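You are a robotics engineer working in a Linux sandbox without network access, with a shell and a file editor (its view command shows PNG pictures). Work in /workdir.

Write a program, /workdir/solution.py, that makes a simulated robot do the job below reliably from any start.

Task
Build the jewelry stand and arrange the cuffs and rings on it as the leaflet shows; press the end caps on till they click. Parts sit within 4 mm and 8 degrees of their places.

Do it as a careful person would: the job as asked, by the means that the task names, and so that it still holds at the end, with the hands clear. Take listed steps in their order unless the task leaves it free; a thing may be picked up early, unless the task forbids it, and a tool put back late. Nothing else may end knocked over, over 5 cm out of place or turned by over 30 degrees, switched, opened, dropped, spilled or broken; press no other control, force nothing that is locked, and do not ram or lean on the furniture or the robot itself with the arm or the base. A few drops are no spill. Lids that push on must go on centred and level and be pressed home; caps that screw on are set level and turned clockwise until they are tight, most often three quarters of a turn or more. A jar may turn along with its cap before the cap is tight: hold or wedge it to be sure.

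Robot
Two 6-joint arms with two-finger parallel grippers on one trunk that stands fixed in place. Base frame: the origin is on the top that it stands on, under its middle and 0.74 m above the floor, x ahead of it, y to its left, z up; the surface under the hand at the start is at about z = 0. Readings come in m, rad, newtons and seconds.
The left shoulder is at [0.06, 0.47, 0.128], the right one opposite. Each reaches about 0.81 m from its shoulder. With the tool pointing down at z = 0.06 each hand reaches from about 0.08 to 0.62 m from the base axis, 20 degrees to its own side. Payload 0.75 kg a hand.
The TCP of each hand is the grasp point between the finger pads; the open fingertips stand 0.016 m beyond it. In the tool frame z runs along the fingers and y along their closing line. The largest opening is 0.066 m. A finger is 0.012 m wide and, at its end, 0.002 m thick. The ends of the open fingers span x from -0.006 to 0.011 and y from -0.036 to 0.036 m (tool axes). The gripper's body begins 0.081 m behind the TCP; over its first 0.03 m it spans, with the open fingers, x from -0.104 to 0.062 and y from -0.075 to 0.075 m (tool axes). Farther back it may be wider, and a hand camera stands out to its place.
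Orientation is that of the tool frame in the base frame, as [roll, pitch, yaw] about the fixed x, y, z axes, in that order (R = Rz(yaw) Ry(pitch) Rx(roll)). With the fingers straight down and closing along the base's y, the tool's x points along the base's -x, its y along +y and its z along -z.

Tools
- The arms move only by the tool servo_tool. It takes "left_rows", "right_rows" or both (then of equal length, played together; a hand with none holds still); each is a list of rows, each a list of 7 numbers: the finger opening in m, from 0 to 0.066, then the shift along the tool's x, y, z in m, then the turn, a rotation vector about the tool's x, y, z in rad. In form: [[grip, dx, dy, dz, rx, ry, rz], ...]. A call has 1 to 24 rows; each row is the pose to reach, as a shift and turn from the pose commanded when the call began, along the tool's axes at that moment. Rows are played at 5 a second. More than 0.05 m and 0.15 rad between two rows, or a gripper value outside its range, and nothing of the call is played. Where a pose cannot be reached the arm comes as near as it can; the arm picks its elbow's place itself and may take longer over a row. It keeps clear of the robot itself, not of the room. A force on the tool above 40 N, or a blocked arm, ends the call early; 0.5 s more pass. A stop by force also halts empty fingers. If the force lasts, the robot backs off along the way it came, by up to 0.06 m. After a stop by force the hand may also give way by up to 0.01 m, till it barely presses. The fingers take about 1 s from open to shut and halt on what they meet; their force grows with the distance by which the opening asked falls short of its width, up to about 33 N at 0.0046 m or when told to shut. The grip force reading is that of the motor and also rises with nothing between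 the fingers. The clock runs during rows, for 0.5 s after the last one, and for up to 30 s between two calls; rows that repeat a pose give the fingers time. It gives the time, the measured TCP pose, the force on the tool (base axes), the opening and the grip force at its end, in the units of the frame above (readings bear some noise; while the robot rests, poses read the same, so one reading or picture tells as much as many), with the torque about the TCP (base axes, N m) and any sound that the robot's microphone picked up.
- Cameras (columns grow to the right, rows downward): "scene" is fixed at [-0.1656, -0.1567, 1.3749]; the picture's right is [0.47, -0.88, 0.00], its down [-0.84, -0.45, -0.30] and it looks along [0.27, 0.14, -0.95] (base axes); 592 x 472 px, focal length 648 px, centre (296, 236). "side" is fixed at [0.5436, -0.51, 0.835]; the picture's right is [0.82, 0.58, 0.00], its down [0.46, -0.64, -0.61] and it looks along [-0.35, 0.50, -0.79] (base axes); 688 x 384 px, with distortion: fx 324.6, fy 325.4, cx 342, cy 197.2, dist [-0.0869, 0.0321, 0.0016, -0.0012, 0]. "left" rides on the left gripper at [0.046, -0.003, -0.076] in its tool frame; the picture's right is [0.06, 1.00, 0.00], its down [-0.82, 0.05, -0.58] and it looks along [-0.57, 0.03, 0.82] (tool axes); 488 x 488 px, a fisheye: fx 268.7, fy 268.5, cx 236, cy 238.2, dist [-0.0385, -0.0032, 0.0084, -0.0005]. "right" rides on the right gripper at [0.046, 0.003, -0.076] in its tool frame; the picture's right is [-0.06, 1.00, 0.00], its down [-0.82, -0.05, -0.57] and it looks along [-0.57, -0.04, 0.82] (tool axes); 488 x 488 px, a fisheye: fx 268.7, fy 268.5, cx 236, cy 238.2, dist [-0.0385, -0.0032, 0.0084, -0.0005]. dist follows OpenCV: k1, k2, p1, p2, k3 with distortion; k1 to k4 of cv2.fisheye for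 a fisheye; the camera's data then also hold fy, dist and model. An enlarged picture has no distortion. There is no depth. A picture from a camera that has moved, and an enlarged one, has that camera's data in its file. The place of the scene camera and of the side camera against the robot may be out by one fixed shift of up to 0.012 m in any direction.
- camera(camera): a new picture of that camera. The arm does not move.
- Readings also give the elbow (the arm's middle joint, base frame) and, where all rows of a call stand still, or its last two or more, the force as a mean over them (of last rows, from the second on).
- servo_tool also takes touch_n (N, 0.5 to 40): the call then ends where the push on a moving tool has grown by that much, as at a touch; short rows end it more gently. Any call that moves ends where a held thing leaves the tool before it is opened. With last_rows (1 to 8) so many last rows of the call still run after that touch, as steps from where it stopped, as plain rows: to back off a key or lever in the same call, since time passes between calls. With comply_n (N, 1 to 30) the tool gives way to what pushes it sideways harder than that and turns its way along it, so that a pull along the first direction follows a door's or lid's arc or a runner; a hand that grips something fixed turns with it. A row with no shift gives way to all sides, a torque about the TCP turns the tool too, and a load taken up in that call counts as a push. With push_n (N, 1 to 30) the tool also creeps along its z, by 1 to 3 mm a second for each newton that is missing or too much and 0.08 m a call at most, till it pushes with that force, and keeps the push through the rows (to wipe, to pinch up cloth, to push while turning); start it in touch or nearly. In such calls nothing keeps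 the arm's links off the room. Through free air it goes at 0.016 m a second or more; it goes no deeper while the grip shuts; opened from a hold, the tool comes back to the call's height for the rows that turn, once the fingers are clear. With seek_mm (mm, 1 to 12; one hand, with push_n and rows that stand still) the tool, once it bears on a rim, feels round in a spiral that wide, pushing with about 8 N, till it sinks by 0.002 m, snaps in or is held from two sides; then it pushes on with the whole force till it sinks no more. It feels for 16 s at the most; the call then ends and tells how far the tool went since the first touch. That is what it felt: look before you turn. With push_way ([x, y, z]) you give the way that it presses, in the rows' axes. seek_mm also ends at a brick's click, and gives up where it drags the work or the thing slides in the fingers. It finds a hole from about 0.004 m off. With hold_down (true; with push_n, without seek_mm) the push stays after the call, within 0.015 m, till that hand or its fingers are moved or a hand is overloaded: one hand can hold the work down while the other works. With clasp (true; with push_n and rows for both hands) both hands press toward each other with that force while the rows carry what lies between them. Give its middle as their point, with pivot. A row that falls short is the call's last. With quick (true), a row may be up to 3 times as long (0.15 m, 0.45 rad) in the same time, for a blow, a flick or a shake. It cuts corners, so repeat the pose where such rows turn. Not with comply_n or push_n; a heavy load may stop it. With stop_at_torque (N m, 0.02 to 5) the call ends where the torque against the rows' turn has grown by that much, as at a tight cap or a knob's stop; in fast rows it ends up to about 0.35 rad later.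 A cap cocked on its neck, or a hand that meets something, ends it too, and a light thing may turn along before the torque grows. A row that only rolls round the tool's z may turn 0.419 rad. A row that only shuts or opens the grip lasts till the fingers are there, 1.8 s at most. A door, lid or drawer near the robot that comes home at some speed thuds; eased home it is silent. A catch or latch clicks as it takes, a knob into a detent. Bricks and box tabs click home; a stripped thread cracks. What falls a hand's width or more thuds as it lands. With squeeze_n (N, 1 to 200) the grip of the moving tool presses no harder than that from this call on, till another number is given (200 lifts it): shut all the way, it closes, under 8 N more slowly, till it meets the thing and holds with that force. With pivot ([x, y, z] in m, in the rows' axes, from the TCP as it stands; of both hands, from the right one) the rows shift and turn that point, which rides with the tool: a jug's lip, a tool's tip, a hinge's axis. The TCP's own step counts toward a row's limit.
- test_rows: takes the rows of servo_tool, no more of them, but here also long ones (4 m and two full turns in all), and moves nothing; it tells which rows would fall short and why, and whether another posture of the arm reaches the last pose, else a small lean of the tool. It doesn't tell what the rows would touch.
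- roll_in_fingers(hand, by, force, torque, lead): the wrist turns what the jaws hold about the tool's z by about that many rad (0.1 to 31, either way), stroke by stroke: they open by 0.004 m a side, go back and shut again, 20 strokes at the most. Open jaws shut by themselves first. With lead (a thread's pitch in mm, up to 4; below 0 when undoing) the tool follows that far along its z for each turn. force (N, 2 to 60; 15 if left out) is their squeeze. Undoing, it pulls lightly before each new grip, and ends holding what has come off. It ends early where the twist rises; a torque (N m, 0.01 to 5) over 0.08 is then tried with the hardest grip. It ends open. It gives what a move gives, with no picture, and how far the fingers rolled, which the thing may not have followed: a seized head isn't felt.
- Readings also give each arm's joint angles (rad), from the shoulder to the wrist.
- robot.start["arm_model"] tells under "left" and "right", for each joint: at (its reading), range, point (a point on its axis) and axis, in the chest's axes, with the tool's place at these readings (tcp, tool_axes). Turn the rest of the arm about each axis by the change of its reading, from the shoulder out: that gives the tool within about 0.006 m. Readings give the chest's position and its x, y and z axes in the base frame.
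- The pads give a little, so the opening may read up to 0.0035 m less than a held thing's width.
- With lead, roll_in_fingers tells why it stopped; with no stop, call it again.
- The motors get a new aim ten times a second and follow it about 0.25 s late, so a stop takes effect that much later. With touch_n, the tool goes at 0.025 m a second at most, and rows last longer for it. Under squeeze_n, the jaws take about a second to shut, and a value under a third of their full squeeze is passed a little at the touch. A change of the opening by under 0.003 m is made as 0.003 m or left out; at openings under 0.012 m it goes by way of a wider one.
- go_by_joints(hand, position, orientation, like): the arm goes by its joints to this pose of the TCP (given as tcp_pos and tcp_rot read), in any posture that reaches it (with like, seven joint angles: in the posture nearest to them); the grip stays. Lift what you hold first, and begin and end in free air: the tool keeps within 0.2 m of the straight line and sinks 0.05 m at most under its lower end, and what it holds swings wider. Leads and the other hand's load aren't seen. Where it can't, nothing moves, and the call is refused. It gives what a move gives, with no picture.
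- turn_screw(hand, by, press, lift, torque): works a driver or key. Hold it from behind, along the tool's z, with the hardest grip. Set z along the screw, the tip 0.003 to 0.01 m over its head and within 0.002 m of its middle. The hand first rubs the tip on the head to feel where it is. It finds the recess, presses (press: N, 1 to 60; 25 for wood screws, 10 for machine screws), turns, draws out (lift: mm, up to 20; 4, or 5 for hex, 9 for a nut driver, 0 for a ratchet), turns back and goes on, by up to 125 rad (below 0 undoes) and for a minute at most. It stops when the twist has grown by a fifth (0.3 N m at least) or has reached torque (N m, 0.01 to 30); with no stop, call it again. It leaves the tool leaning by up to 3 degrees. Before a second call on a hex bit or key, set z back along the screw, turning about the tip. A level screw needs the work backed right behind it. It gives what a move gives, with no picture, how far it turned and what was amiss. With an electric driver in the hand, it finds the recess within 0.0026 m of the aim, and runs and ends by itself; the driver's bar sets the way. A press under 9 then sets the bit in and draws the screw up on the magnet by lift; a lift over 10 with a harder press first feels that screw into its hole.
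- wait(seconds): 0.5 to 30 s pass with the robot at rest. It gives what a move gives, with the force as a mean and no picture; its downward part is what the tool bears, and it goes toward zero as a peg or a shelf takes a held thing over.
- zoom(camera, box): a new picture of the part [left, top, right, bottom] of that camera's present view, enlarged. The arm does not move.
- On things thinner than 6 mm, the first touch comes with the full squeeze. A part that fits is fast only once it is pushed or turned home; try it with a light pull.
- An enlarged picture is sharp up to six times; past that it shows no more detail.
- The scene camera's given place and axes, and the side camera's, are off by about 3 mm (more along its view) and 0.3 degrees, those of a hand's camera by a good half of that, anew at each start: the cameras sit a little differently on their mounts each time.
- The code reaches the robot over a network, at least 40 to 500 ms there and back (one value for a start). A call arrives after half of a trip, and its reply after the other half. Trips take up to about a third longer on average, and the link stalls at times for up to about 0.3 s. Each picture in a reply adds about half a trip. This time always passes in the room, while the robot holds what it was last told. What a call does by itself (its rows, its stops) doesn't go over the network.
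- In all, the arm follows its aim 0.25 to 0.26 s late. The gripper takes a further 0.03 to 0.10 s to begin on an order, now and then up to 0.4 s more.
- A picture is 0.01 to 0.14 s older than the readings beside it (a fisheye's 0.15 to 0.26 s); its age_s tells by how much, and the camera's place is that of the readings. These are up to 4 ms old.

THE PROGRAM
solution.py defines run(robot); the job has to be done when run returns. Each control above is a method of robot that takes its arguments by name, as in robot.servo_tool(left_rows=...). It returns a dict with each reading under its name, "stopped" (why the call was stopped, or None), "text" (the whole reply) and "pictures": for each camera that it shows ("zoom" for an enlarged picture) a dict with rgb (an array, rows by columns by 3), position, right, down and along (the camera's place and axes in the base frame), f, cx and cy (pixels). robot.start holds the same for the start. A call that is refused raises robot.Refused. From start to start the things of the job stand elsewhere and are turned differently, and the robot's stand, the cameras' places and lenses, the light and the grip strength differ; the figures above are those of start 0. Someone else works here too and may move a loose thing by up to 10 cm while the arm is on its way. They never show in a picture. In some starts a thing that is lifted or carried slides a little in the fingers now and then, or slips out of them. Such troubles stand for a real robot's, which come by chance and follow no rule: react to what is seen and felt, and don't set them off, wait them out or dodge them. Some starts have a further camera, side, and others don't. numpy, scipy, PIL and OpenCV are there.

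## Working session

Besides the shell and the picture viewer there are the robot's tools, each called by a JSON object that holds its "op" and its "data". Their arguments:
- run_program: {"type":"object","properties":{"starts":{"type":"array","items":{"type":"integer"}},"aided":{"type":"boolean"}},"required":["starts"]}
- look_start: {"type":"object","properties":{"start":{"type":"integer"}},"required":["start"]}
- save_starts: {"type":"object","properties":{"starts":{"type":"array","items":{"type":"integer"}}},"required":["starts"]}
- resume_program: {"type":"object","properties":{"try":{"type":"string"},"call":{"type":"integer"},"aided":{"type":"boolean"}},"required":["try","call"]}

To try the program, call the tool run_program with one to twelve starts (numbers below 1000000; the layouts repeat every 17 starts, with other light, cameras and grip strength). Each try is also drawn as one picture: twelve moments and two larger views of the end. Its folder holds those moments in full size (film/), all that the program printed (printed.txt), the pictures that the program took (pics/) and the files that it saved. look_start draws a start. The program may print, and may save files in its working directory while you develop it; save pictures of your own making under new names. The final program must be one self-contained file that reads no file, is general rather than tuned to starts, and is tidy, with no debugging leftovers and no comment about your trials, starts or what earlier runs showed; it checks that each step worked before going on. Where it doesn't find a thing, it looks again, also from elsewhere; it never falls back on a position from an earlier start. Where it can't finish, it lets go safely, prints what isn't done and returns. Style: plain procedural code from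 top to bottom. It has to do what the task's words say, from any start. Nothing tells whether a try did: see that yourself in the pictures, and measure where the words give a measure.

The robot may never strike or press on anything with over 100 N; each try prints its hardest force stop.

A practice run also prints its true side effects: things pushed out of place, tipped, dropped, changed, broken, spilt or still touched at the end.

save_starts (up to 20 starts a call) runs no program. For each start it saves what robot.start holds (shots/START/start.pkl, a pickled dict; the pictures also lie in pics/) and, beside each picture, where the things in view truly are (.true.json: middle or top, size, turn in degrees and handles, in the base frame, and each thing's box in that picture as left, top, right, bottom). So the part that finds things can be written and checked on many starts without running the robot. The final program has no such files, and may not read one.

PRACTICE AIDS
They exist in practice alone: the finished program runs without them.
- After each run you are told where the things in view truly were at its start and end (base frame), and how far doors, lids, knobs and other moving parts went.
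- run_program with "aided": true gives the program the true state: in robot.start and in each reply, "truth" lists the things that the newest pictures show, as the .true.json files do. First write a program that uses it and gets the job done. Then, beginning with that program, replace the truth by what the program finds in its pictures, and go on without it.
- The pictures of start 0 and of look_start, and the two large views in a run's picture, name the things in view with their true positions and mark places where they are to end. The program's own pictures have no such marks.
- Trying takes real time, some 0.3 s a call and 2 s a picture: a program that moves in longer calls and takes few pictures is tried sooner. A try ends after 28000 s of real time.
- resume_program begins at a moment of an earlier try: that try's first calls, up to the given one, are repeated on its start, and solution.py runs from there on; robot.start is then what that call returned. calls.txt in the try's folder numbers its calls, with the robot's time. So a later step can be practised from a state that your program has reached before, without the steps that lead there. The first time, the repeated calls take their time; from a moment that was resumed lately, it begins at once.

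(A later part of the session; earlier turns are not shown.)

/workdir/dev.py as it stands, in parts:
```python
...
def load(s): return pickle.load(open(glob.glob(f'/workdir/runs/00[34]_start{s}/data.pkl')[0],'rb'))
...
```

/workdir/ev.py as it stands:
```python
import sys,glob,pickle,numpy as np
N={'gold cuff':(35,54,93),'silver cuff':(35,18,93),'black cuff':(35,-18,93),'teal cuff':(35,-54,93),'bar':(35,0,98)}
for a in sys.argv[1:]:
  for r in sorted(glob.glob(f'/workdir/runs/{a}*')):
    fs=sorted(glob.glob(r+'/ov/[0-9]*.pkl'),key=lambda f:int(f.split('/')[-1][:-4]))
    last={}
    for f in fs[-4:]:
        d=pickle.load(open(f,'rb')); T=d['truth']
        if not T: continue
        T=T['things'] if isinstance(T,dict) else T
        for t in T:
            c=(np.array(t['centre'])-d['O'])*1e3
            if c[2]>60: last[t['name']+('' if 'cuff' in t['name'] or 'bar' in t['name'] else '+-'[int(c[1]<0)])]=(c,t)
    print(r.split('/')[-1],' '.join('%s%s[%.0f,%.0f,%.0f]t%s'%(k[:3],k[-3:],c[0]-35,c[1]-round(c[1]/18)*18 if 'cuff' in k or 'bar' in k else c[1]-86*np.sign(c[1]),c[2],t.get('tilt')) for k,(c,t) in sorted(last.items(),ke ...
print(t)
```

```bash
cd /workdir && python3 st.py 032 | cut -c1-600; python3 ev.py 032 | cut -c1-220; python3 - <<'EOF'
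import glob,pickle,numpy as np
for r in sorted(glob.glob('/workdir/runs/03[0-2]*')):
    fs=sorted(glob.glob(r+'/ov/[0-9]*.pkl'),key=lambda f:int(f.split('/')[-1][:-4]))
    d=pickle.load(open(fs[-1],'rb')); T=d['truth']; T=T['things'] if isinstance(T,dict) else T
    print(r[-13:],[(t['name'][:4]+t['name'][-4:],t['tilt']) for t in T if ('ring' in t['name']) and min(t['tilt'],180-t['tilt'])>1])
EOF
```

```text
032_start1075 uprL@62:-2 uprL@104:-1 barL@138:-1 capR@179:8,0 press@226:1,PT16 capL@252:1 press@295:2,PT20 cufR@327:3 cufL@376:5 cufR@431:3 cufR@478:3 conR@524:0 conR@559:-0 rinR@589:3 rinR@639:0 rinR@676:-0 LOST@680 LOST@683 rinR@712:-1 disL@749:11,-0 
   inspect teal cuff False 0.59/0.57/7 0.61/0.52/6 0.65/0.63/6 0.67/0.60/6 0.68/0.62/6 0.80/0.74/5 0.82/0.67/3 0.74/0.65/5 [ 3.5 -0.7 0.2] err[ 1.4 0.3 -0.3] tilt 2/3
   STR-@835: 
   inspect teal cuff False 0.60/0.58/7 0.61/0.54/6 0.65/0.62/6 0.63/0.60/6 0.70/0.65/6 0.77/0.67/5 0.83/0.68/3 0.70/0.54/5 [-1.1 -0.1 0.4] err[-0.9 0.9 -0.2] tilt 12/4
   STR-@902: 1769 END calls 971 cpu 114 real 1681
032_start1076 s13 uprL@65:-0 uprR*@111:0 uprR@151:2 barL@183:-0 capR@227:6,0 press@279:0,PT16 capL@317:1 LOST@326 press@359:1,PT17 cufL@391:4 cufR@432:4 cufR@473:4 cufR@519:7 conR@572:5 conR@610:12,-0 rinR@648:-0 rinR@699: 
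   SETBACK 702 the silver ring isn't where it was
   s719 rinR@719:1 LOST@723 LOST@726 rinR@775:2 LOST@782 rinR@819:-0 disL@866:-0 LOST@876 1454 END calls 941 cpu 100 real 1383
032_start1077 uprR@71:1 uprL@113:10,-2 barL@156:0 capR@201:0 press@241:1,PT14 capL@269:-1 press@306:1,PT12 cufR@336:5 cufR@377:5 cufR@419:4 cufR@461:6 conR@494:-0 conR@526:-0 rinR@567:-0 rinR@613:-0,LOOSE LOST@620 
   SETBACK 651 no way to take the silver ring
   s674 rinR@674:-1 rinR@716:-0 disL@752:-2 LOST@758 LOST@762 1407 END calls 824 cpu 102 real 1335
032_start1078 none:greenring uprL@121:-0 uprL@164:-1 barL@197:-1 capL@240:0 LOST@247 press@277:0,PT15 capL@310:0 press@349:2,PT12 cufR*@378:1 cufL@413:5 cufR*@456:1 cufL@493:6 cufR@543:1 
   SETBACK 572 the right hand doesn't get to its place
   s612 cufL@612:4 cufL@656:6 conR@701:14,0 conR@741:12,12,11,12,12,-0 rinR@841:-0 rinR@889:-0 LOST@897 rinR@935:48,-0 rinR@995:-2 disL@1048:-0 1766 END calls 1123 cpu 117 real 1721
032_start1079 uprR@65:-0 uprL@103:0 barL@138:-1 capR@182:1 press@221:0,PT20 capL@248:0 press@292:1,PT18 cufR@318: 
   REPLY 336 stopped in row 10 (right hand): the held thing left the tool; the commanded pose is now the measured one ['heard: thud', 'stopped in row 10 
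   
   SETBACK 336 the right arm was stopped: stopped in row 10 (right hand): the held thing left the tool; the commanded pose is now the
   s353 cufR@353:2 cufR@395:5 cufR@440:6 LOST@448 cufR@491:5 conR@539:-0 conR@580:-0 rinR@618:0 rinR@664:8 
   SETBACK 682 the silver ring has slid too far in the fingers
   
   SETBACK 686 no place to put the silver ring down
   
   SETBACK 687 no place to put the silver ring down
   
   SETBACK 688 no place to put the silver ring down
   s748 rinR@748:1 rinR@802:-0 rinR@850:0 LOST@862 disL@894:-0 1611 END calls 975 cpu 95 real 1536
032_start1080 s13 uprL@64:0 uprL@108:-1 barL@146:-0 capL@188:0 press@222:1,PT15 capL@251:1 press@280:0,PT9 cufR*@303:1 cufL@341:3 cufL*@385:2 cufL@414:5 cufR@459:4 cufR@505:4 conR@548:11,0 conR@590:-1 rinL@619:0 rinR@669:1 rinR@715:-0 LOST@719 LOST@723 rinR@759:-1 disL@798:0 1337 END calls 871 cpu 93 real 1248
032_start1081 none:redring uprR@74:12,0 uprL@126:-1 barL@159: 
   SETBACK 162 the velvet bar isn't where it was
   s184 barL@184: LOST@188 LOST@191 
   REPLY 198 stopped in row 11 (left hand): the held thing left the tool; the commanded pose is now the measured one ['heard: thud', 'stopped in row 11 (
   
   SETBACK 198 the left arm was stopped: stopped in row 11 (left hand): the held thing left the tool; the commanded pose is now the m
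   s221 barL@221: LOST@225 LOST@228 
   REPLY 234 stopped in row 7 (left hand): the held thing left the tool; the commanded pose is now the measured one ['stopped in row 7 (left hand): the h
   
   SETBACK 234 the left arm was stopped: stopped in row 7 (left hand): the held thing left the tool; the commanded pose is now the me
   s258 barL@258:0 LOST@262 LOST@265 capR@300:-0 press@334:1,PT13 capL@360:1 press@397:1,PT22 cufR*@425:1 cufL@453:5 cufR@499: 
   REPLY 513 stopped in row 5 (right hand): the held thing left the tool; the commanded pose is now the measured one ['stopped in row 5 (right hand): the
   
   SETBACK 513 the right arm was stopped: stopped in row 5 (right hand): the held thing left the tool; the commanded pose is now the 
   s537 cufR@537:5 cufR@574:5 cufR@621:5 conR@660:11,-1 conR@697:-0 rinR@733:0 rinR@774:0 rinR@813:0 LOST@819 rinR@851:-1 disR@892:-0 1445 END calls 963 cpu 124 real 1363
032_start1082 uprL@67:6,-1 uprL@108:-0 barL@143:-0 capL@183:-1 press@215:2,PT18 capL@245:0 press@284:1,PT22 cufR*@311:1 cufL@350:6 cufL@398:5 cufR@447:4 cufR@495:4 conR@538:-0 conR@569:-1 rinR@606:0 rinR@647:-1 rinR@685:0 LOST@689 LOST@692 rinR@731:-0 LOST@739 disL@768:-1 LOST@774 LOST@778 1649 END calls 842 cpu 84 real 1526
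032_start1083 uprL@67:1 uprL@110:-1 barL@144:-0 capL@187:-0 press@229:1,PT19 capL@261:0 press@301:1,PT18 cufR*@335:0 cufL@366:4 cufR@419:7 cufR@470:3 cufR@513:5 conR@555:-1 conR@593:-1 rinR@622:0 rinR@663:0 LOST@667 LOST@671 rinR@713:-0 rinR@755:-0 LOST@762 disL@795:-1 
   inspect silver cuff False 0.64/0.54/8 0.63/0.52/7 0.72/0.58/5 0.73/0.64/6 0.53/0.47/8 0.66/0.61/6 0.69/0.66/6 0.67/0.60/6 [1.6 1.2 0.5] err[-1.2 0.2 -0.1] tilt 12/4
   STR-@867: 1592 END calls 932 cpu 93 real 1455
032_start1084 s13 uprL@64:2 uprL@107:-1 barL@141:-0 capL@190:-0 LOST@194 LOST@197 press@222:1,PT18 capL@257:1 press@295:1,PT12 cufR*@323:1 cufL@357:4 cufL@405:4 cufR@454:5 cufR@500:6 conR@547:0 conR@577:0 rinR@617:2 LOST@620 LOST@624 rinR@662:0 rinR@714:45,1 LOST@720 rinR@773:-0 disL@819:-0 1346 END calls 888 cpu 85 real 1272
032_start1085 uprR@65:0 uprL@99:-1 barL@130:-1 capL@171:0 press@203:1,PT17 capL@231:-0 press@269:2,PT24 cufR@299:2 cufR@351:5 cufR@397:4 cufR@441:4 conR@482:12,-0 conR@530:-0 rinL@562:0 rinR@617:-2 rinR@663:-0 LOST@669 rinR@701:-0 LOST@708 disL@742:-1 1310 END calls 812 cpu 115 real 1277
032_start1086 uprL@64:0 uprL@103:-1 barL@137:-0 LOST@144 capR@175:3 press@214:0,PT15 capL@250:1 press@288:0,PT16 cufR*@314:0 cufL@349:4 cufR@393:5 cufL@449:4 cufR@501:5 conR@553:13,0 conR@593:12,-0 rinR@639:-1 rinR@681:1 rinR@728:-0 rinR@778:-0 disL@822:-0 1818 END calls 892 cpu 98 real 1740
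032_start1075 braap+[-0,0,123]t0 walht+[-0,0,71]t0 braap-[-0,0,123]t0 walht-[-0,0,71]t0 goluff[2,0,93]t3 blauff[1,-1,93]t3 teauff[2,-2,93]t4 siluff[2,-2,93]t2 velbar[-0,0,98]t14
032_start1076 braap+[-0,0,123]t0 walht+[-0,0,71]t0 braap-[-0,0,123]t0 walht-[-0,0,71]t0 goluff[-1,1,93]t3 blauff[-2,-2,93]t3 teauff[-1,0,93]t3 siluff[-2,0,93]t3 velbar[-0,1,98]t15
032_start1077 braap+[-1,0,123]t0 walht+[-1,0,71]t0 braap-[-0,0,123]t0 walht-[-0,0,71]t0 goluff[-2,-1,93]t3 blauff[-2,-1,93]t3 teauff[-1,-2,93]t3 siluff[-2,-2,93]t2 velbar[-0,-1,98]t14
032_start1078 braap+[-0,0,123]t0 walht+[-0,0,71]t0 braap-[-0,1,123]t0 walht-[-0,1,71]t0 goluff[-0,1,93]t4 blauff[-1,1,93]t4 teauff[-1,1,93]t4 siluff[-2,1,93]t4 velbar[-0,0,98]t15
032_start1079 braap+[-0,0,123]t0 walht+[-0,0,71]t0 braap-[-0,0,123]t0 walht-[-0,0,71]t0 goluff[1,0,93]t3 blauff[2,-0,93]t3 teauff[-0,-1,93]t3 siluff[2,-1,93]t3 velbar[-0,0,98]t15
032_start1080 braap+[-1,0,123]t0 walht+[-1,0,71]t0 braap-[-0,0,123]t0 walht-[-0,0,71]t0 goluff[1,0,93]t3 blauff[1,1,93]t3 teauff[-0,0,93]t3 siluff[2,0,93]t2 velbar[-1,0,98]t14
032_start1081 braap+[-0,0,123]t0 walht+[-0,0,71]t0 braap-[-0,0,123]t0 walht-[-0,0,71]t0 goluff[-0,2,93]t3 blauff[-0,-0,93]t3 teauff[-1,0,93]t3 siluff[-1,2,93]t2 velbar[1,-1,98]t15
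032_start1082 braap+[-0,0,123]t0 walht+[-0,0,71]t0 braap-[-0,0,123]t0 walht-[-0,0,71]t0 goluff[-0,1,93]t0 blauff[-0,1,93]t1 teauff[-0,1,93]t2 siluff[-0,0,93]t0 velbar[-0,-1,98]t45
032_start1083 braap+[-0,0,123]t0 walht+[-0,0,71]t0 braap-[1,0,123]t0 walht-[1,0,71]t0 goluff[2,0,93]t4 blauff[2,-0,93]t4 teauff[2,0,93]t4 siluff[2,0,93]t4 velbar[1,0,98]t15
032_start1084 braap+[-0,0,123]t0 walht+[-0,0,71]t0 braap-[-0,0,123]t0 walht-[-0,0,71]t0 goluff[-0,0,93]t3 blauff[-2,0,93]t3 teauff[-1,-1,93]t3 siluff[-0,-1,93]t3 velbar[1,0,98]t15
032_start1085 braap+[-0,0,123]t0 walht+[-0,0,71]t0 braap-[-0,0,123]t0 walht-[-0,0,71]t0 goluff[2,0,93]t3 blauff[2,-0,93]t2 teauff[1,1,93]t3 siluff[1,-1,93]t3 velbar[-0,-1,98]t14
032_start1086 braap+[-0,0,123]t0 walht+[-0,0,71]t0 braap-[1,-1,123]t0 walht-[1,-1,71]t0 goluff[1,0,93]t3 blauff[1,2,93]t3 teauff[2,1,93]t3 siluff[1,1,93]t3 velbar[-0,1,98]t75
{'name': 'brass end cap', 'centre': [0.41, 0.146, 0.123], 'size': [0.022, 0.042, 0.014], 'yaw': 90.0, 'tilt': 0, 'foot_top_z': [0.116, 0.13]}
030_start1054 []
030_start1055 []
030_start1056 []
030_start1057 []
030_start1058 []
030_start1059 []
030_start1060 []
030_start1061 [('ringcone', 2)]
030_start1062 []
030_start1063 []
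030_start1064 []
030_start1065 []
031_start1054 []
031_start1060 []
031_start1062 []
031_start1066 []
031_start1067 []
031_start1068 []
031_start1069 []
031_start1070 []
031_start1071 []
031_start1072 []
031_start1073 []
031_start1074 []
032_start1075 []
032_start1076 []
032_start1077 []
032_start1078 [('ringcone', 2), ('ringcone', 5)]
032_start1079 []
032_start1080 []
032_start1081 []
032_start1082 [('ringcone', 8)]
032_start1083 []
032_start1084 [('ringcone', 2)]
032_start1085 []
032_start1086 []
```

```bash
cd /workdir && cat > ct.py <<'EOF'
import glob,pickle,numpy as np,sys
for r in sys.argv[1:]:
  r=glob.glob('/workdir/runs/'+r)[0]; last=None; print(r)
  for f in sorted(glob.glob(r+'/ov/[0-9]*.pkl'),key=lambda f:int(f.split('/')[-1][:-4])):
    n=int(f.split('/')[-1][:-4])
    if n<450: continue
    d=pickle.load(open(f,'rb')); T=d['truth']; T=T['things'] if isinstance(T,dict) else T
    s=[(((np.array(t['centre'])-d['O'])*1e3).round().tolist(),t['tilt']) for t in T if t['name']=='ring cone' and abs(t['centre'][0]-d['O'][0]+.042)<.01 and t['centre'][2]<0.06]
    s.sort(key=lambda x:x[0][1])
    if s!=last and s: print(n,d['held'] and d['held'][0],s); last=s
EOF
python3 ct.py 032_start1082 032_start1078 032_start1084 030_start1061
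```

```text
/workdir/runs/032_start1082
569 None [([-42.0, -25.0, 49.0], 0)]
606 None [([-42.0, -80.0, 49.0], 0), ([-42.0, -25.0, 49.0], 0)]
720 red ring [([-42.0, -80.0, 49.0], 0), ([-45.0, -25.0, 49.0], 6)]
731 None [([-42.0, -80.0, 49.0], 0), ([-46.0, -25.0, 50.0], 8)]
808 None [([-42.0, -80.0, 49.0], 0), ([-45.0, -25.0, 50.0], 8)]
/workdir/runs/032_start1078
741 None [([-42.0, -24.0, 49.0], 0)]
841 None [([-42.0, -80.0, 49.0], 0), ([-42.0, -24.0, 49.0], 0)]
882 gold ring [([-42.0, -80.0, 49.0], 0), ([-42.0, -25.0, 49.0], 0)]
984 red ring [([-42.0, -80.0, 49.0], 0), ([-42.0, -25.0, 49.0], 1)]
995 None [([-42.0, -80.0, 49.0], 0), ([-42.0, -27.0, 49.0], 6)]
1041 green ring [([-43.0, -82.0, 49.0], 5), ([-42.0, -27.0, 49.0], 5)]
1048 None [([-42.0, -80.0, 49.0], 2), ([-42.0, -27.0, 49.0], 5)]
/workdir/runs/032_start1084
577 None [([-42.0, -25.0, 49.0], 0)]
617 None [([-42.0, -79.0, 49.0], 0), ([-42.0, -25.0, 49.0], 0)]
710 silver ring [([-42.0, -80.0, 49.0], 0), ([-42.0, -25.0, 49.0], 0)]
808 green ring [([-42.0, -79.0, 49.0], 2), ([-42.0, -25.0, 49.0], 0)]
/workdir/runs/030_start1061
683 None [([-42.0, -25.0, 49.0], 0)]
722 None [([-42.0, -80.0, 49.0], 0), ([-42.0, -25.0, 49.0], 0)]
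894 green ring [([-43.0, -79.0, 49.0], 2), ([-42.0, -25.0, 49.0], 0)]
901 None [([-43.0, -80.0, 49.0], 3), ([-42.0, -25.0, 49.0], 0)]
943 None [([-43.0, -80.0, 49.0], 2), ([-42.0, -25.0, 49.0], 0)]
```

```bash
cd /workdir && sed -n '/PLAN 685/,/PLAN 731/p' runs/032_start1082/log.txt | cut -c1-170 | tail -36; sed -n '/PLAN 935/,/PLAN 995/p' runs/032_start1078/log.txt | cut -c1-170 | tail -22; grep -a "inspect walnut cone" runs/032_start1082/log.txt runs/032_start1078/log.txt| cut -c1-260
```

```text
1373   look 701 r sup 0.66 len 0.91  corr [-3.6  1.2 -4.4] [ 0.6 -0.4 -0.4] rest [-0.4  0.1  0.1  2.6 -0.7  2.4]
1373   inhand 701 0.63 0.69 0.66 0.66 0.73 slid [-0.6 -0.   1.4 -0.  -2.9  0. ] err[ 3.9 -0.2 -0.2] tilt 2/179
1373   aim 0.82 goal [0. 0. 0.] err[ 3.9 -0.2 -0.2] tilt 2/179
1376       glide 702 z101.8 miss [-0.1  1.1 -2.   0.4  4.4  0.1] F [ 0.9  3.2 -0.1] sag [ 0.6 -5.7 -0.1  0.3  1.   0.5] band [0.8 1.2 0.6 1.1 0.5 1.3]
1378       glide 703 z101.8 miss [ 0.4  1.1 -0.6  5.2  3.4 -1.3] F [0.6 2.7 0.2] sag [ 1.  -6.8  2.  -1.   1.8  0.2] band [0.9 1.2 0.8 1.4 0.7 1.2]
1379       glide 704 z101.8 miss [-0.2 -0.4  0.8  0.4  1.4 -1.9] F [ 0.5 -0.1  0.4] sag [ 1.  -6.2  2.1 -1.8  1.   0.6] band [0.9 1.2 0.8 1.6 0.6 1.2]
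1381   look 706 r sup 0.70 len 0.89  corr [ 0.1  4.5 -0.8] [ 0.2  0.1 -0. ] rest [-0.7 -0.  -0.1  2.3 -4.1  2.7]
1381   aim 0.86 goal [0. 0. 0.] err[ 3.6 -0.5  0.3] tilt 0/177
1383       glide 707 z100.3 miss [-0.3 -0.2  1.   3.8 -2.1 -0.5] F [-0.7 -0.9 -0.4] sag [ 0.8 -5.1  0.9 -0.9  1.3 -1.2] band [0.9 1.2 0.9 1.7 0.5 1.2]
1385       glide 708 z98.8 miss [-0.6 -0.3 -1.4 -4.3 -0.2  0.7] F [ 0.   1.  -0.6] sag [ 0.4 -5.7  0.2 -0.7  0.9 -1.1] band [1.  1.2 0.9 1.8 0.6 1.2]
1386       glide 709 z96.3 miss [0.1 0.4 0.1 3.9 1.7 3.4] F [-0.8  2.1 -0.5] err[ 4.  -0.5  0.1] tilt 0/177
1388       glide 710 z93.8 miss [ 0.3 -0.6 -0.1 -2.5 -1.5 -1.7] F [ 0.5 -0.7 -0.8] err[ 3.3 -0.6  0.4] tilt 0/177
1389       glide 711 z91.3 miss [ 0.2 -1.1 -0.3 -0.9 -0.8  0.7] F [ 0.7 -0.3 -0.2] err[ 3.2 -0.1 -0.3] tilt 0/177
1391       glide 712 z79.3 miss [ 0.3 -0.2  0.5 -0.8 -1.5  0.5] F [ 1.   2.7 -0.7] err[ 3.3 -0.2  0.5] tilt 0/177
1393       glide 713 z67.3 miss [ 0.2  0.2 -1.2 -1.3 -0.3  1.4] F [ 0.4  2.2 -0.6] err[ 3.2  0.2 -0.2] tilt 0/177
1395       glide 714 z55.3 miss [ 0.4 -0.2 -0.4 -4.  -1.1  1.8] F [ 1.5 -0.4  0.1] err[ 3.4 -0.2  0.6] tilt 0/177
1396       glide 715 z52.8 miss [ 0.5 -0.1  1.9  2.6 -5.2  0. ] F [ 0.5 -1.5  0. ] err[ 3.5 -0.1  0.5] tilt 0/177
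1398       glide 716 z50.3 miss [ 0.6  0.5  2.9  5.2 -4.3 -4.7] F [0.7 1.9 0.3] err[ 3.6 -0.5 -0. ] tilt 0/177
1399       glide 717 z47.8 miss [  0.6   0.8   5.3   5.4 -14.6   4.2] F [-0.8 -0.3  3.3] err[ 3.7 -0.1 -0.1] tilt 1/178
1399   lower 717 0.3 of 44 [-41.3 -24.1  42.9][ 0. -1.  0.] err[ 3.7 -0.1 -0.1] tilt 1/178
1401       glide 718 z55.1 miss [ 1.  -0.4  0.1  2.5 -0.1 -1.9] F [-0.6  1.  -0.9] err[ 4.  -0.4 -0.1] tilt 0/177
1402   look 720 r sup 0.60 len 0.70  corr [0.4 2.2 1.7] [-1.   0.2  0.2] rest [ 0.2 -0.1 -0.2  1.6 -4.7  1.2]
1402   aim 0.52 goal [0. 0. 0.] err[ 5.  -0.6 -0.3] tilt 0/177
1405       glide 721 z55.1 miss [ 1.  -0.5  0.4 -0.7 -2.2 -4.7] F [ 0.2  1.9 -0.3] sag [ 0.8 -6.3  1.3 -0.5 -0.6 -1.2] band [1.  1.2 0.9 1.8 0.4 1.2]
1406       glide 722 z55.1 miss [ 0.7 -0.7  0.8  0.4  0.8 -1. ] F [ 0.8 -1.2 -1.7] sag [ 1.4 -5.3  0.6 -0.8 -0.4 -0.9] band [1.1 1.2 0.9 1.8 0.4 1.2]
1408       glide 723 z55.1 miss [ 0.8 -0.5  0.5  0.4  0.8 -1. ] F [ 0.6 -0.5 -1.8] sag [ 2.  -4.8  0.3 -1.1 -0.2 -0.5] band [1.1 1.2 0.9 1.8 0.4 1.2]
1409       glide 724 z55.1 miss [ 0.8 -0.6  0.4  1.5  0.7 -0.3] F [ 1.4 -0.7 -0.9] sag [ 2.6 -3.9 -0.7 -1.   0.7 -0.8] band [1.2 1.2 1.  1.8 0.6 1.2]
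1411       glide 725 z55.1 miss [ 1.   0.   0.3 -2.3 -0.1 -3.2] F [-0.4  1.8 -0.1] sag [ 3.2 -4.9  1.5 -1.7 -0.7  0.9] band [1.2 1.2 0.8 1.8 0.4 1.1]
1412       glide 726 z55.1 miss [ 1.  -1.  -0.   1.6 -2.4  0.6] F [ 2.2 -1.6 -0.1] sag [ 3.9 -3.9 -0.9  0.   0.6 -1. ] band [1.3 1.2 0.7 1.5 0.4 1. ]
1414       glide 727 z55.1 miss [ 0.7 -0.3  0.1  1.5 -2.3 -3.3] F [ 1.3 -0.1 -0.5] sag [ 4.2 -4.3 -0.5  0.7 -0.1 -2.2] band [1.3 1.1 0.6 1.6 0.4 1.1]
1416     grip 31.2 -> 31.2 0.2
1418       glide 729 z80.6 miss [-0.6 -0.5 -0.6 -0.1  1.7  2.5] F [-0.3 -0.9 -0.5] 
1420   look 731 r sup 0.67 len 0.86  corr [0.1 1.3 1.1] [ 0.7 -0.7 -0.4] rest [-0.5  0.4 -0.1  1.3 -5.3 -0. ]
1420   sight 731 red ring 0.73/0.66 moved [-2.7  0.2 -0.1  0.   0.1  0. ] [-44.  -25.   42.4][ 0. -0. -0.] err[ 1.  -0.  -0.6] tilt 0/180
1420 PUT red ring seated [-44.  -25.   42.4][ 0. -0. -0.]
1420 PLAN 731 green ring right cost 2.2 direct w22 tilts 0 0 4.5s
1532       glide 977 z80.1 miss [ 0.1  0.2 -0.9 -2.2 -0.6 -1.4] F [-1.4 -2.2 -1.6] err[0.1 0.2 0.2] tilt 0/1
1534       glide 978 z68.1 miss [ 1.2 -0.6 -1.   1.4  1.4  0.1] F [-0.5 -0.1 -0.9] err[0.2 0.4 0. ] tilt 0/1
1535       glide 979 z56.5 miss [-1.   0.2  0.4  2.7 -3.4  1.8] F [-1.8 -1.7 -0.4] err[ 0.1  0.3 -0.1] tilt 0/1
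1536       glide 980 z54.0 miss [-0.6  1.   2.6  5.9 -3.8  0.3] F [ 0.1  1.4 -0.5] err[ 0.5  0.1 -0.3] tilt 0/0
1538       glide 981 z51.5 miss [-0.5  2.   3.9 11.1 -4.8  1.4] F [0.2 0.6 0.2] err[-0.4  0.2 -0.5] tilt 1/0
1538   lower 981 -0.1 of 44 [-42.4 -22.8  42.5][ 1. -0. 15.] err[-0.4  0.2 -0.5] tilt 1/0
1539       glide 982 z57.5 miss [-0.6  1.6  1.7  5.3 -1.  -0.3] F [ 0.1 -0.6 -0.6] err[0.5 0.7 0.1] tilt 0/1
1540   look 984 r sup 0.76 len 0.32  corr [-2.3  1.   0.7] [-0.1  0.2  0.1] rest [-0.   0.3  0.3  0.5 -2.2 -1.6]
1540   aim 0.57 goal [0. 0. 0.] err[0.6 0.5 0.1] tilt 0/1
1541       glide 985 z57.5 miss [ 0.8  2.   2.8  7.9 -5.7  1. ] F [0.9 2.6 0.2] sag [ 2.8 -6.8 -1.9 -1.9  1.   1.9] band [1.1 1.1 1.2 1.6 2.4 0.8]
1543       glide 986 z57.5 miss [-1.6 -2.  -1.5 -9.   4.3 -2.1] F [-1.4 -3.  -1.1] sag [ 2.5 -6.5 -4.  -1.8 -0.8  1. ] band [1.1 1.1 1.1 1.6 2.3 0.8]
1544       glide 987 z57.5 miss [ 0.5  1.5  1.5  5.4 -3.1  0.8] F [-0.7 -2.  -0.7] sag [ 2.3 -6.6 -2.2 -1.6 -0.4  1. ] band [1.2 1.1 1.  1.6 2.3 0.8]
1545       glide 988 z57.5 miss [-1.1 -1.  -0.4 -2.9  3.5 -0.2] F [-1.9 -3.6 -1.1] sag [ 2.1 -5.8 -3.9 -2.3 -0.9  1. ] band [1.2 1.1 0.9 1.6 2.2 0.8]
1546       glide 989 z57.5 miss [-0.3  0.8 -2.3  7.2 -1.6  1.8] F [1.9 5.9 1.1] sag [ 2.  -5.1 -8.1 -2.8  5.   0.8] band [1.2 1.1 1.2 1.7 1.9 0.8]
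1548       glide 990 z57.5 miss [-0.8  0.4  1.8  0.4  2.  -1.1] F [-0.3 -1.  -0.6] sag [ 1.7 -4.8 -6.3 -3.5  2.8  0.5] band [1.2 1.1 1.1 1.8 1.7 0.8]
1549       glide 991 z57.5 miss [ 0.6 -2.1 -1.3 -4.6  1.3 -0.3] F [-0.1 -0.7  0.2] sag [ 2.5 -4.  -9.3 -3.2  3.4  1.1] band [1.1 1.1 0.9 1.7 1.6 0.8]
1550     grip 30.9 -> 30.8 0.0
1552       glide 993 z79.1 miss [-0.2  0.1  0.8 -0.7  1.6 -0.4] F [-1.6 -2.5 -1.1] 
1553   look 995 r sup 0.75 len 0.39  corr [-1.1  2.1 -1.2] [ 0.   0.1 -0.1] rest [-0.   0.2  0.2  1.5 -3.8 -0.1]
1553   sight 995 red ring 0.52/0.37 0.66/0.55 0.52/0.37 moved [-0.7 -0.9  0.  -0.   0.1 -0. ] [-42.1 -28.1  42.5][-0.  0. 15.] err[-0.1 -0.1 -0.5] tilt 0/0
1553 PUT red ring seated [-42.1 -28.1  42.5][-0.  0. 15.]
1553 PLAN 995 green ring right cost 2.0 direct w22 tilts 11 20 2.8s
runs/032_start1082/log.txt:1649   inspect walnut cone True 0.00/0.00/0 0.00/0.00/0 0.80/0.77/2 0.59/0.44/2 0.66/0.33/1 0.75/0.69/2 0.77/0.47/2 0.55/0.33/2 [-3.1 -0.5 -0.7] err[-0.1 -0.5 -1.7] tilt 6/8
runs/032_start1082/log.txt:1649   inspect walnut cone True 0.73/0.53/2 0.00/0.00/0 0.00/0.00/0 0.73/0.53/2 0.42/0.31/1 0.69/0.63/2 0.00/0.00/0 0.56/0.45/2 [ 0.2  0.3 -0.1] err[ 0.2  0.3 -0.1] tilt 0/0
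runs/032_start1078/log.txt:1766   inspect walnut cone True 0.00/0.00/0 0.00/0.00/0 0.69/0.39/2 0.61/0.41/2 0.67/0.58/1 0.78/0.74/2 0.83/0.79/2 0.73/0.63/2 [-0.1 -3.   0.3] err[-0.1 -1.   0.3] tilt 5/5
runs/032_start1078/log.txt:1766   inspect walnut cone True 0.68/0.44/1 0.00/0.00/0 0.00/0.00/0 0.73/0.56/2 0.50/0.46/1 0.82/0.74/2 0.83/0.80/2 0.59/0.47/2 [-0.8 -0.8 -0. ] err[-0.8 -0.8 -0. ] tilt 1/2
```

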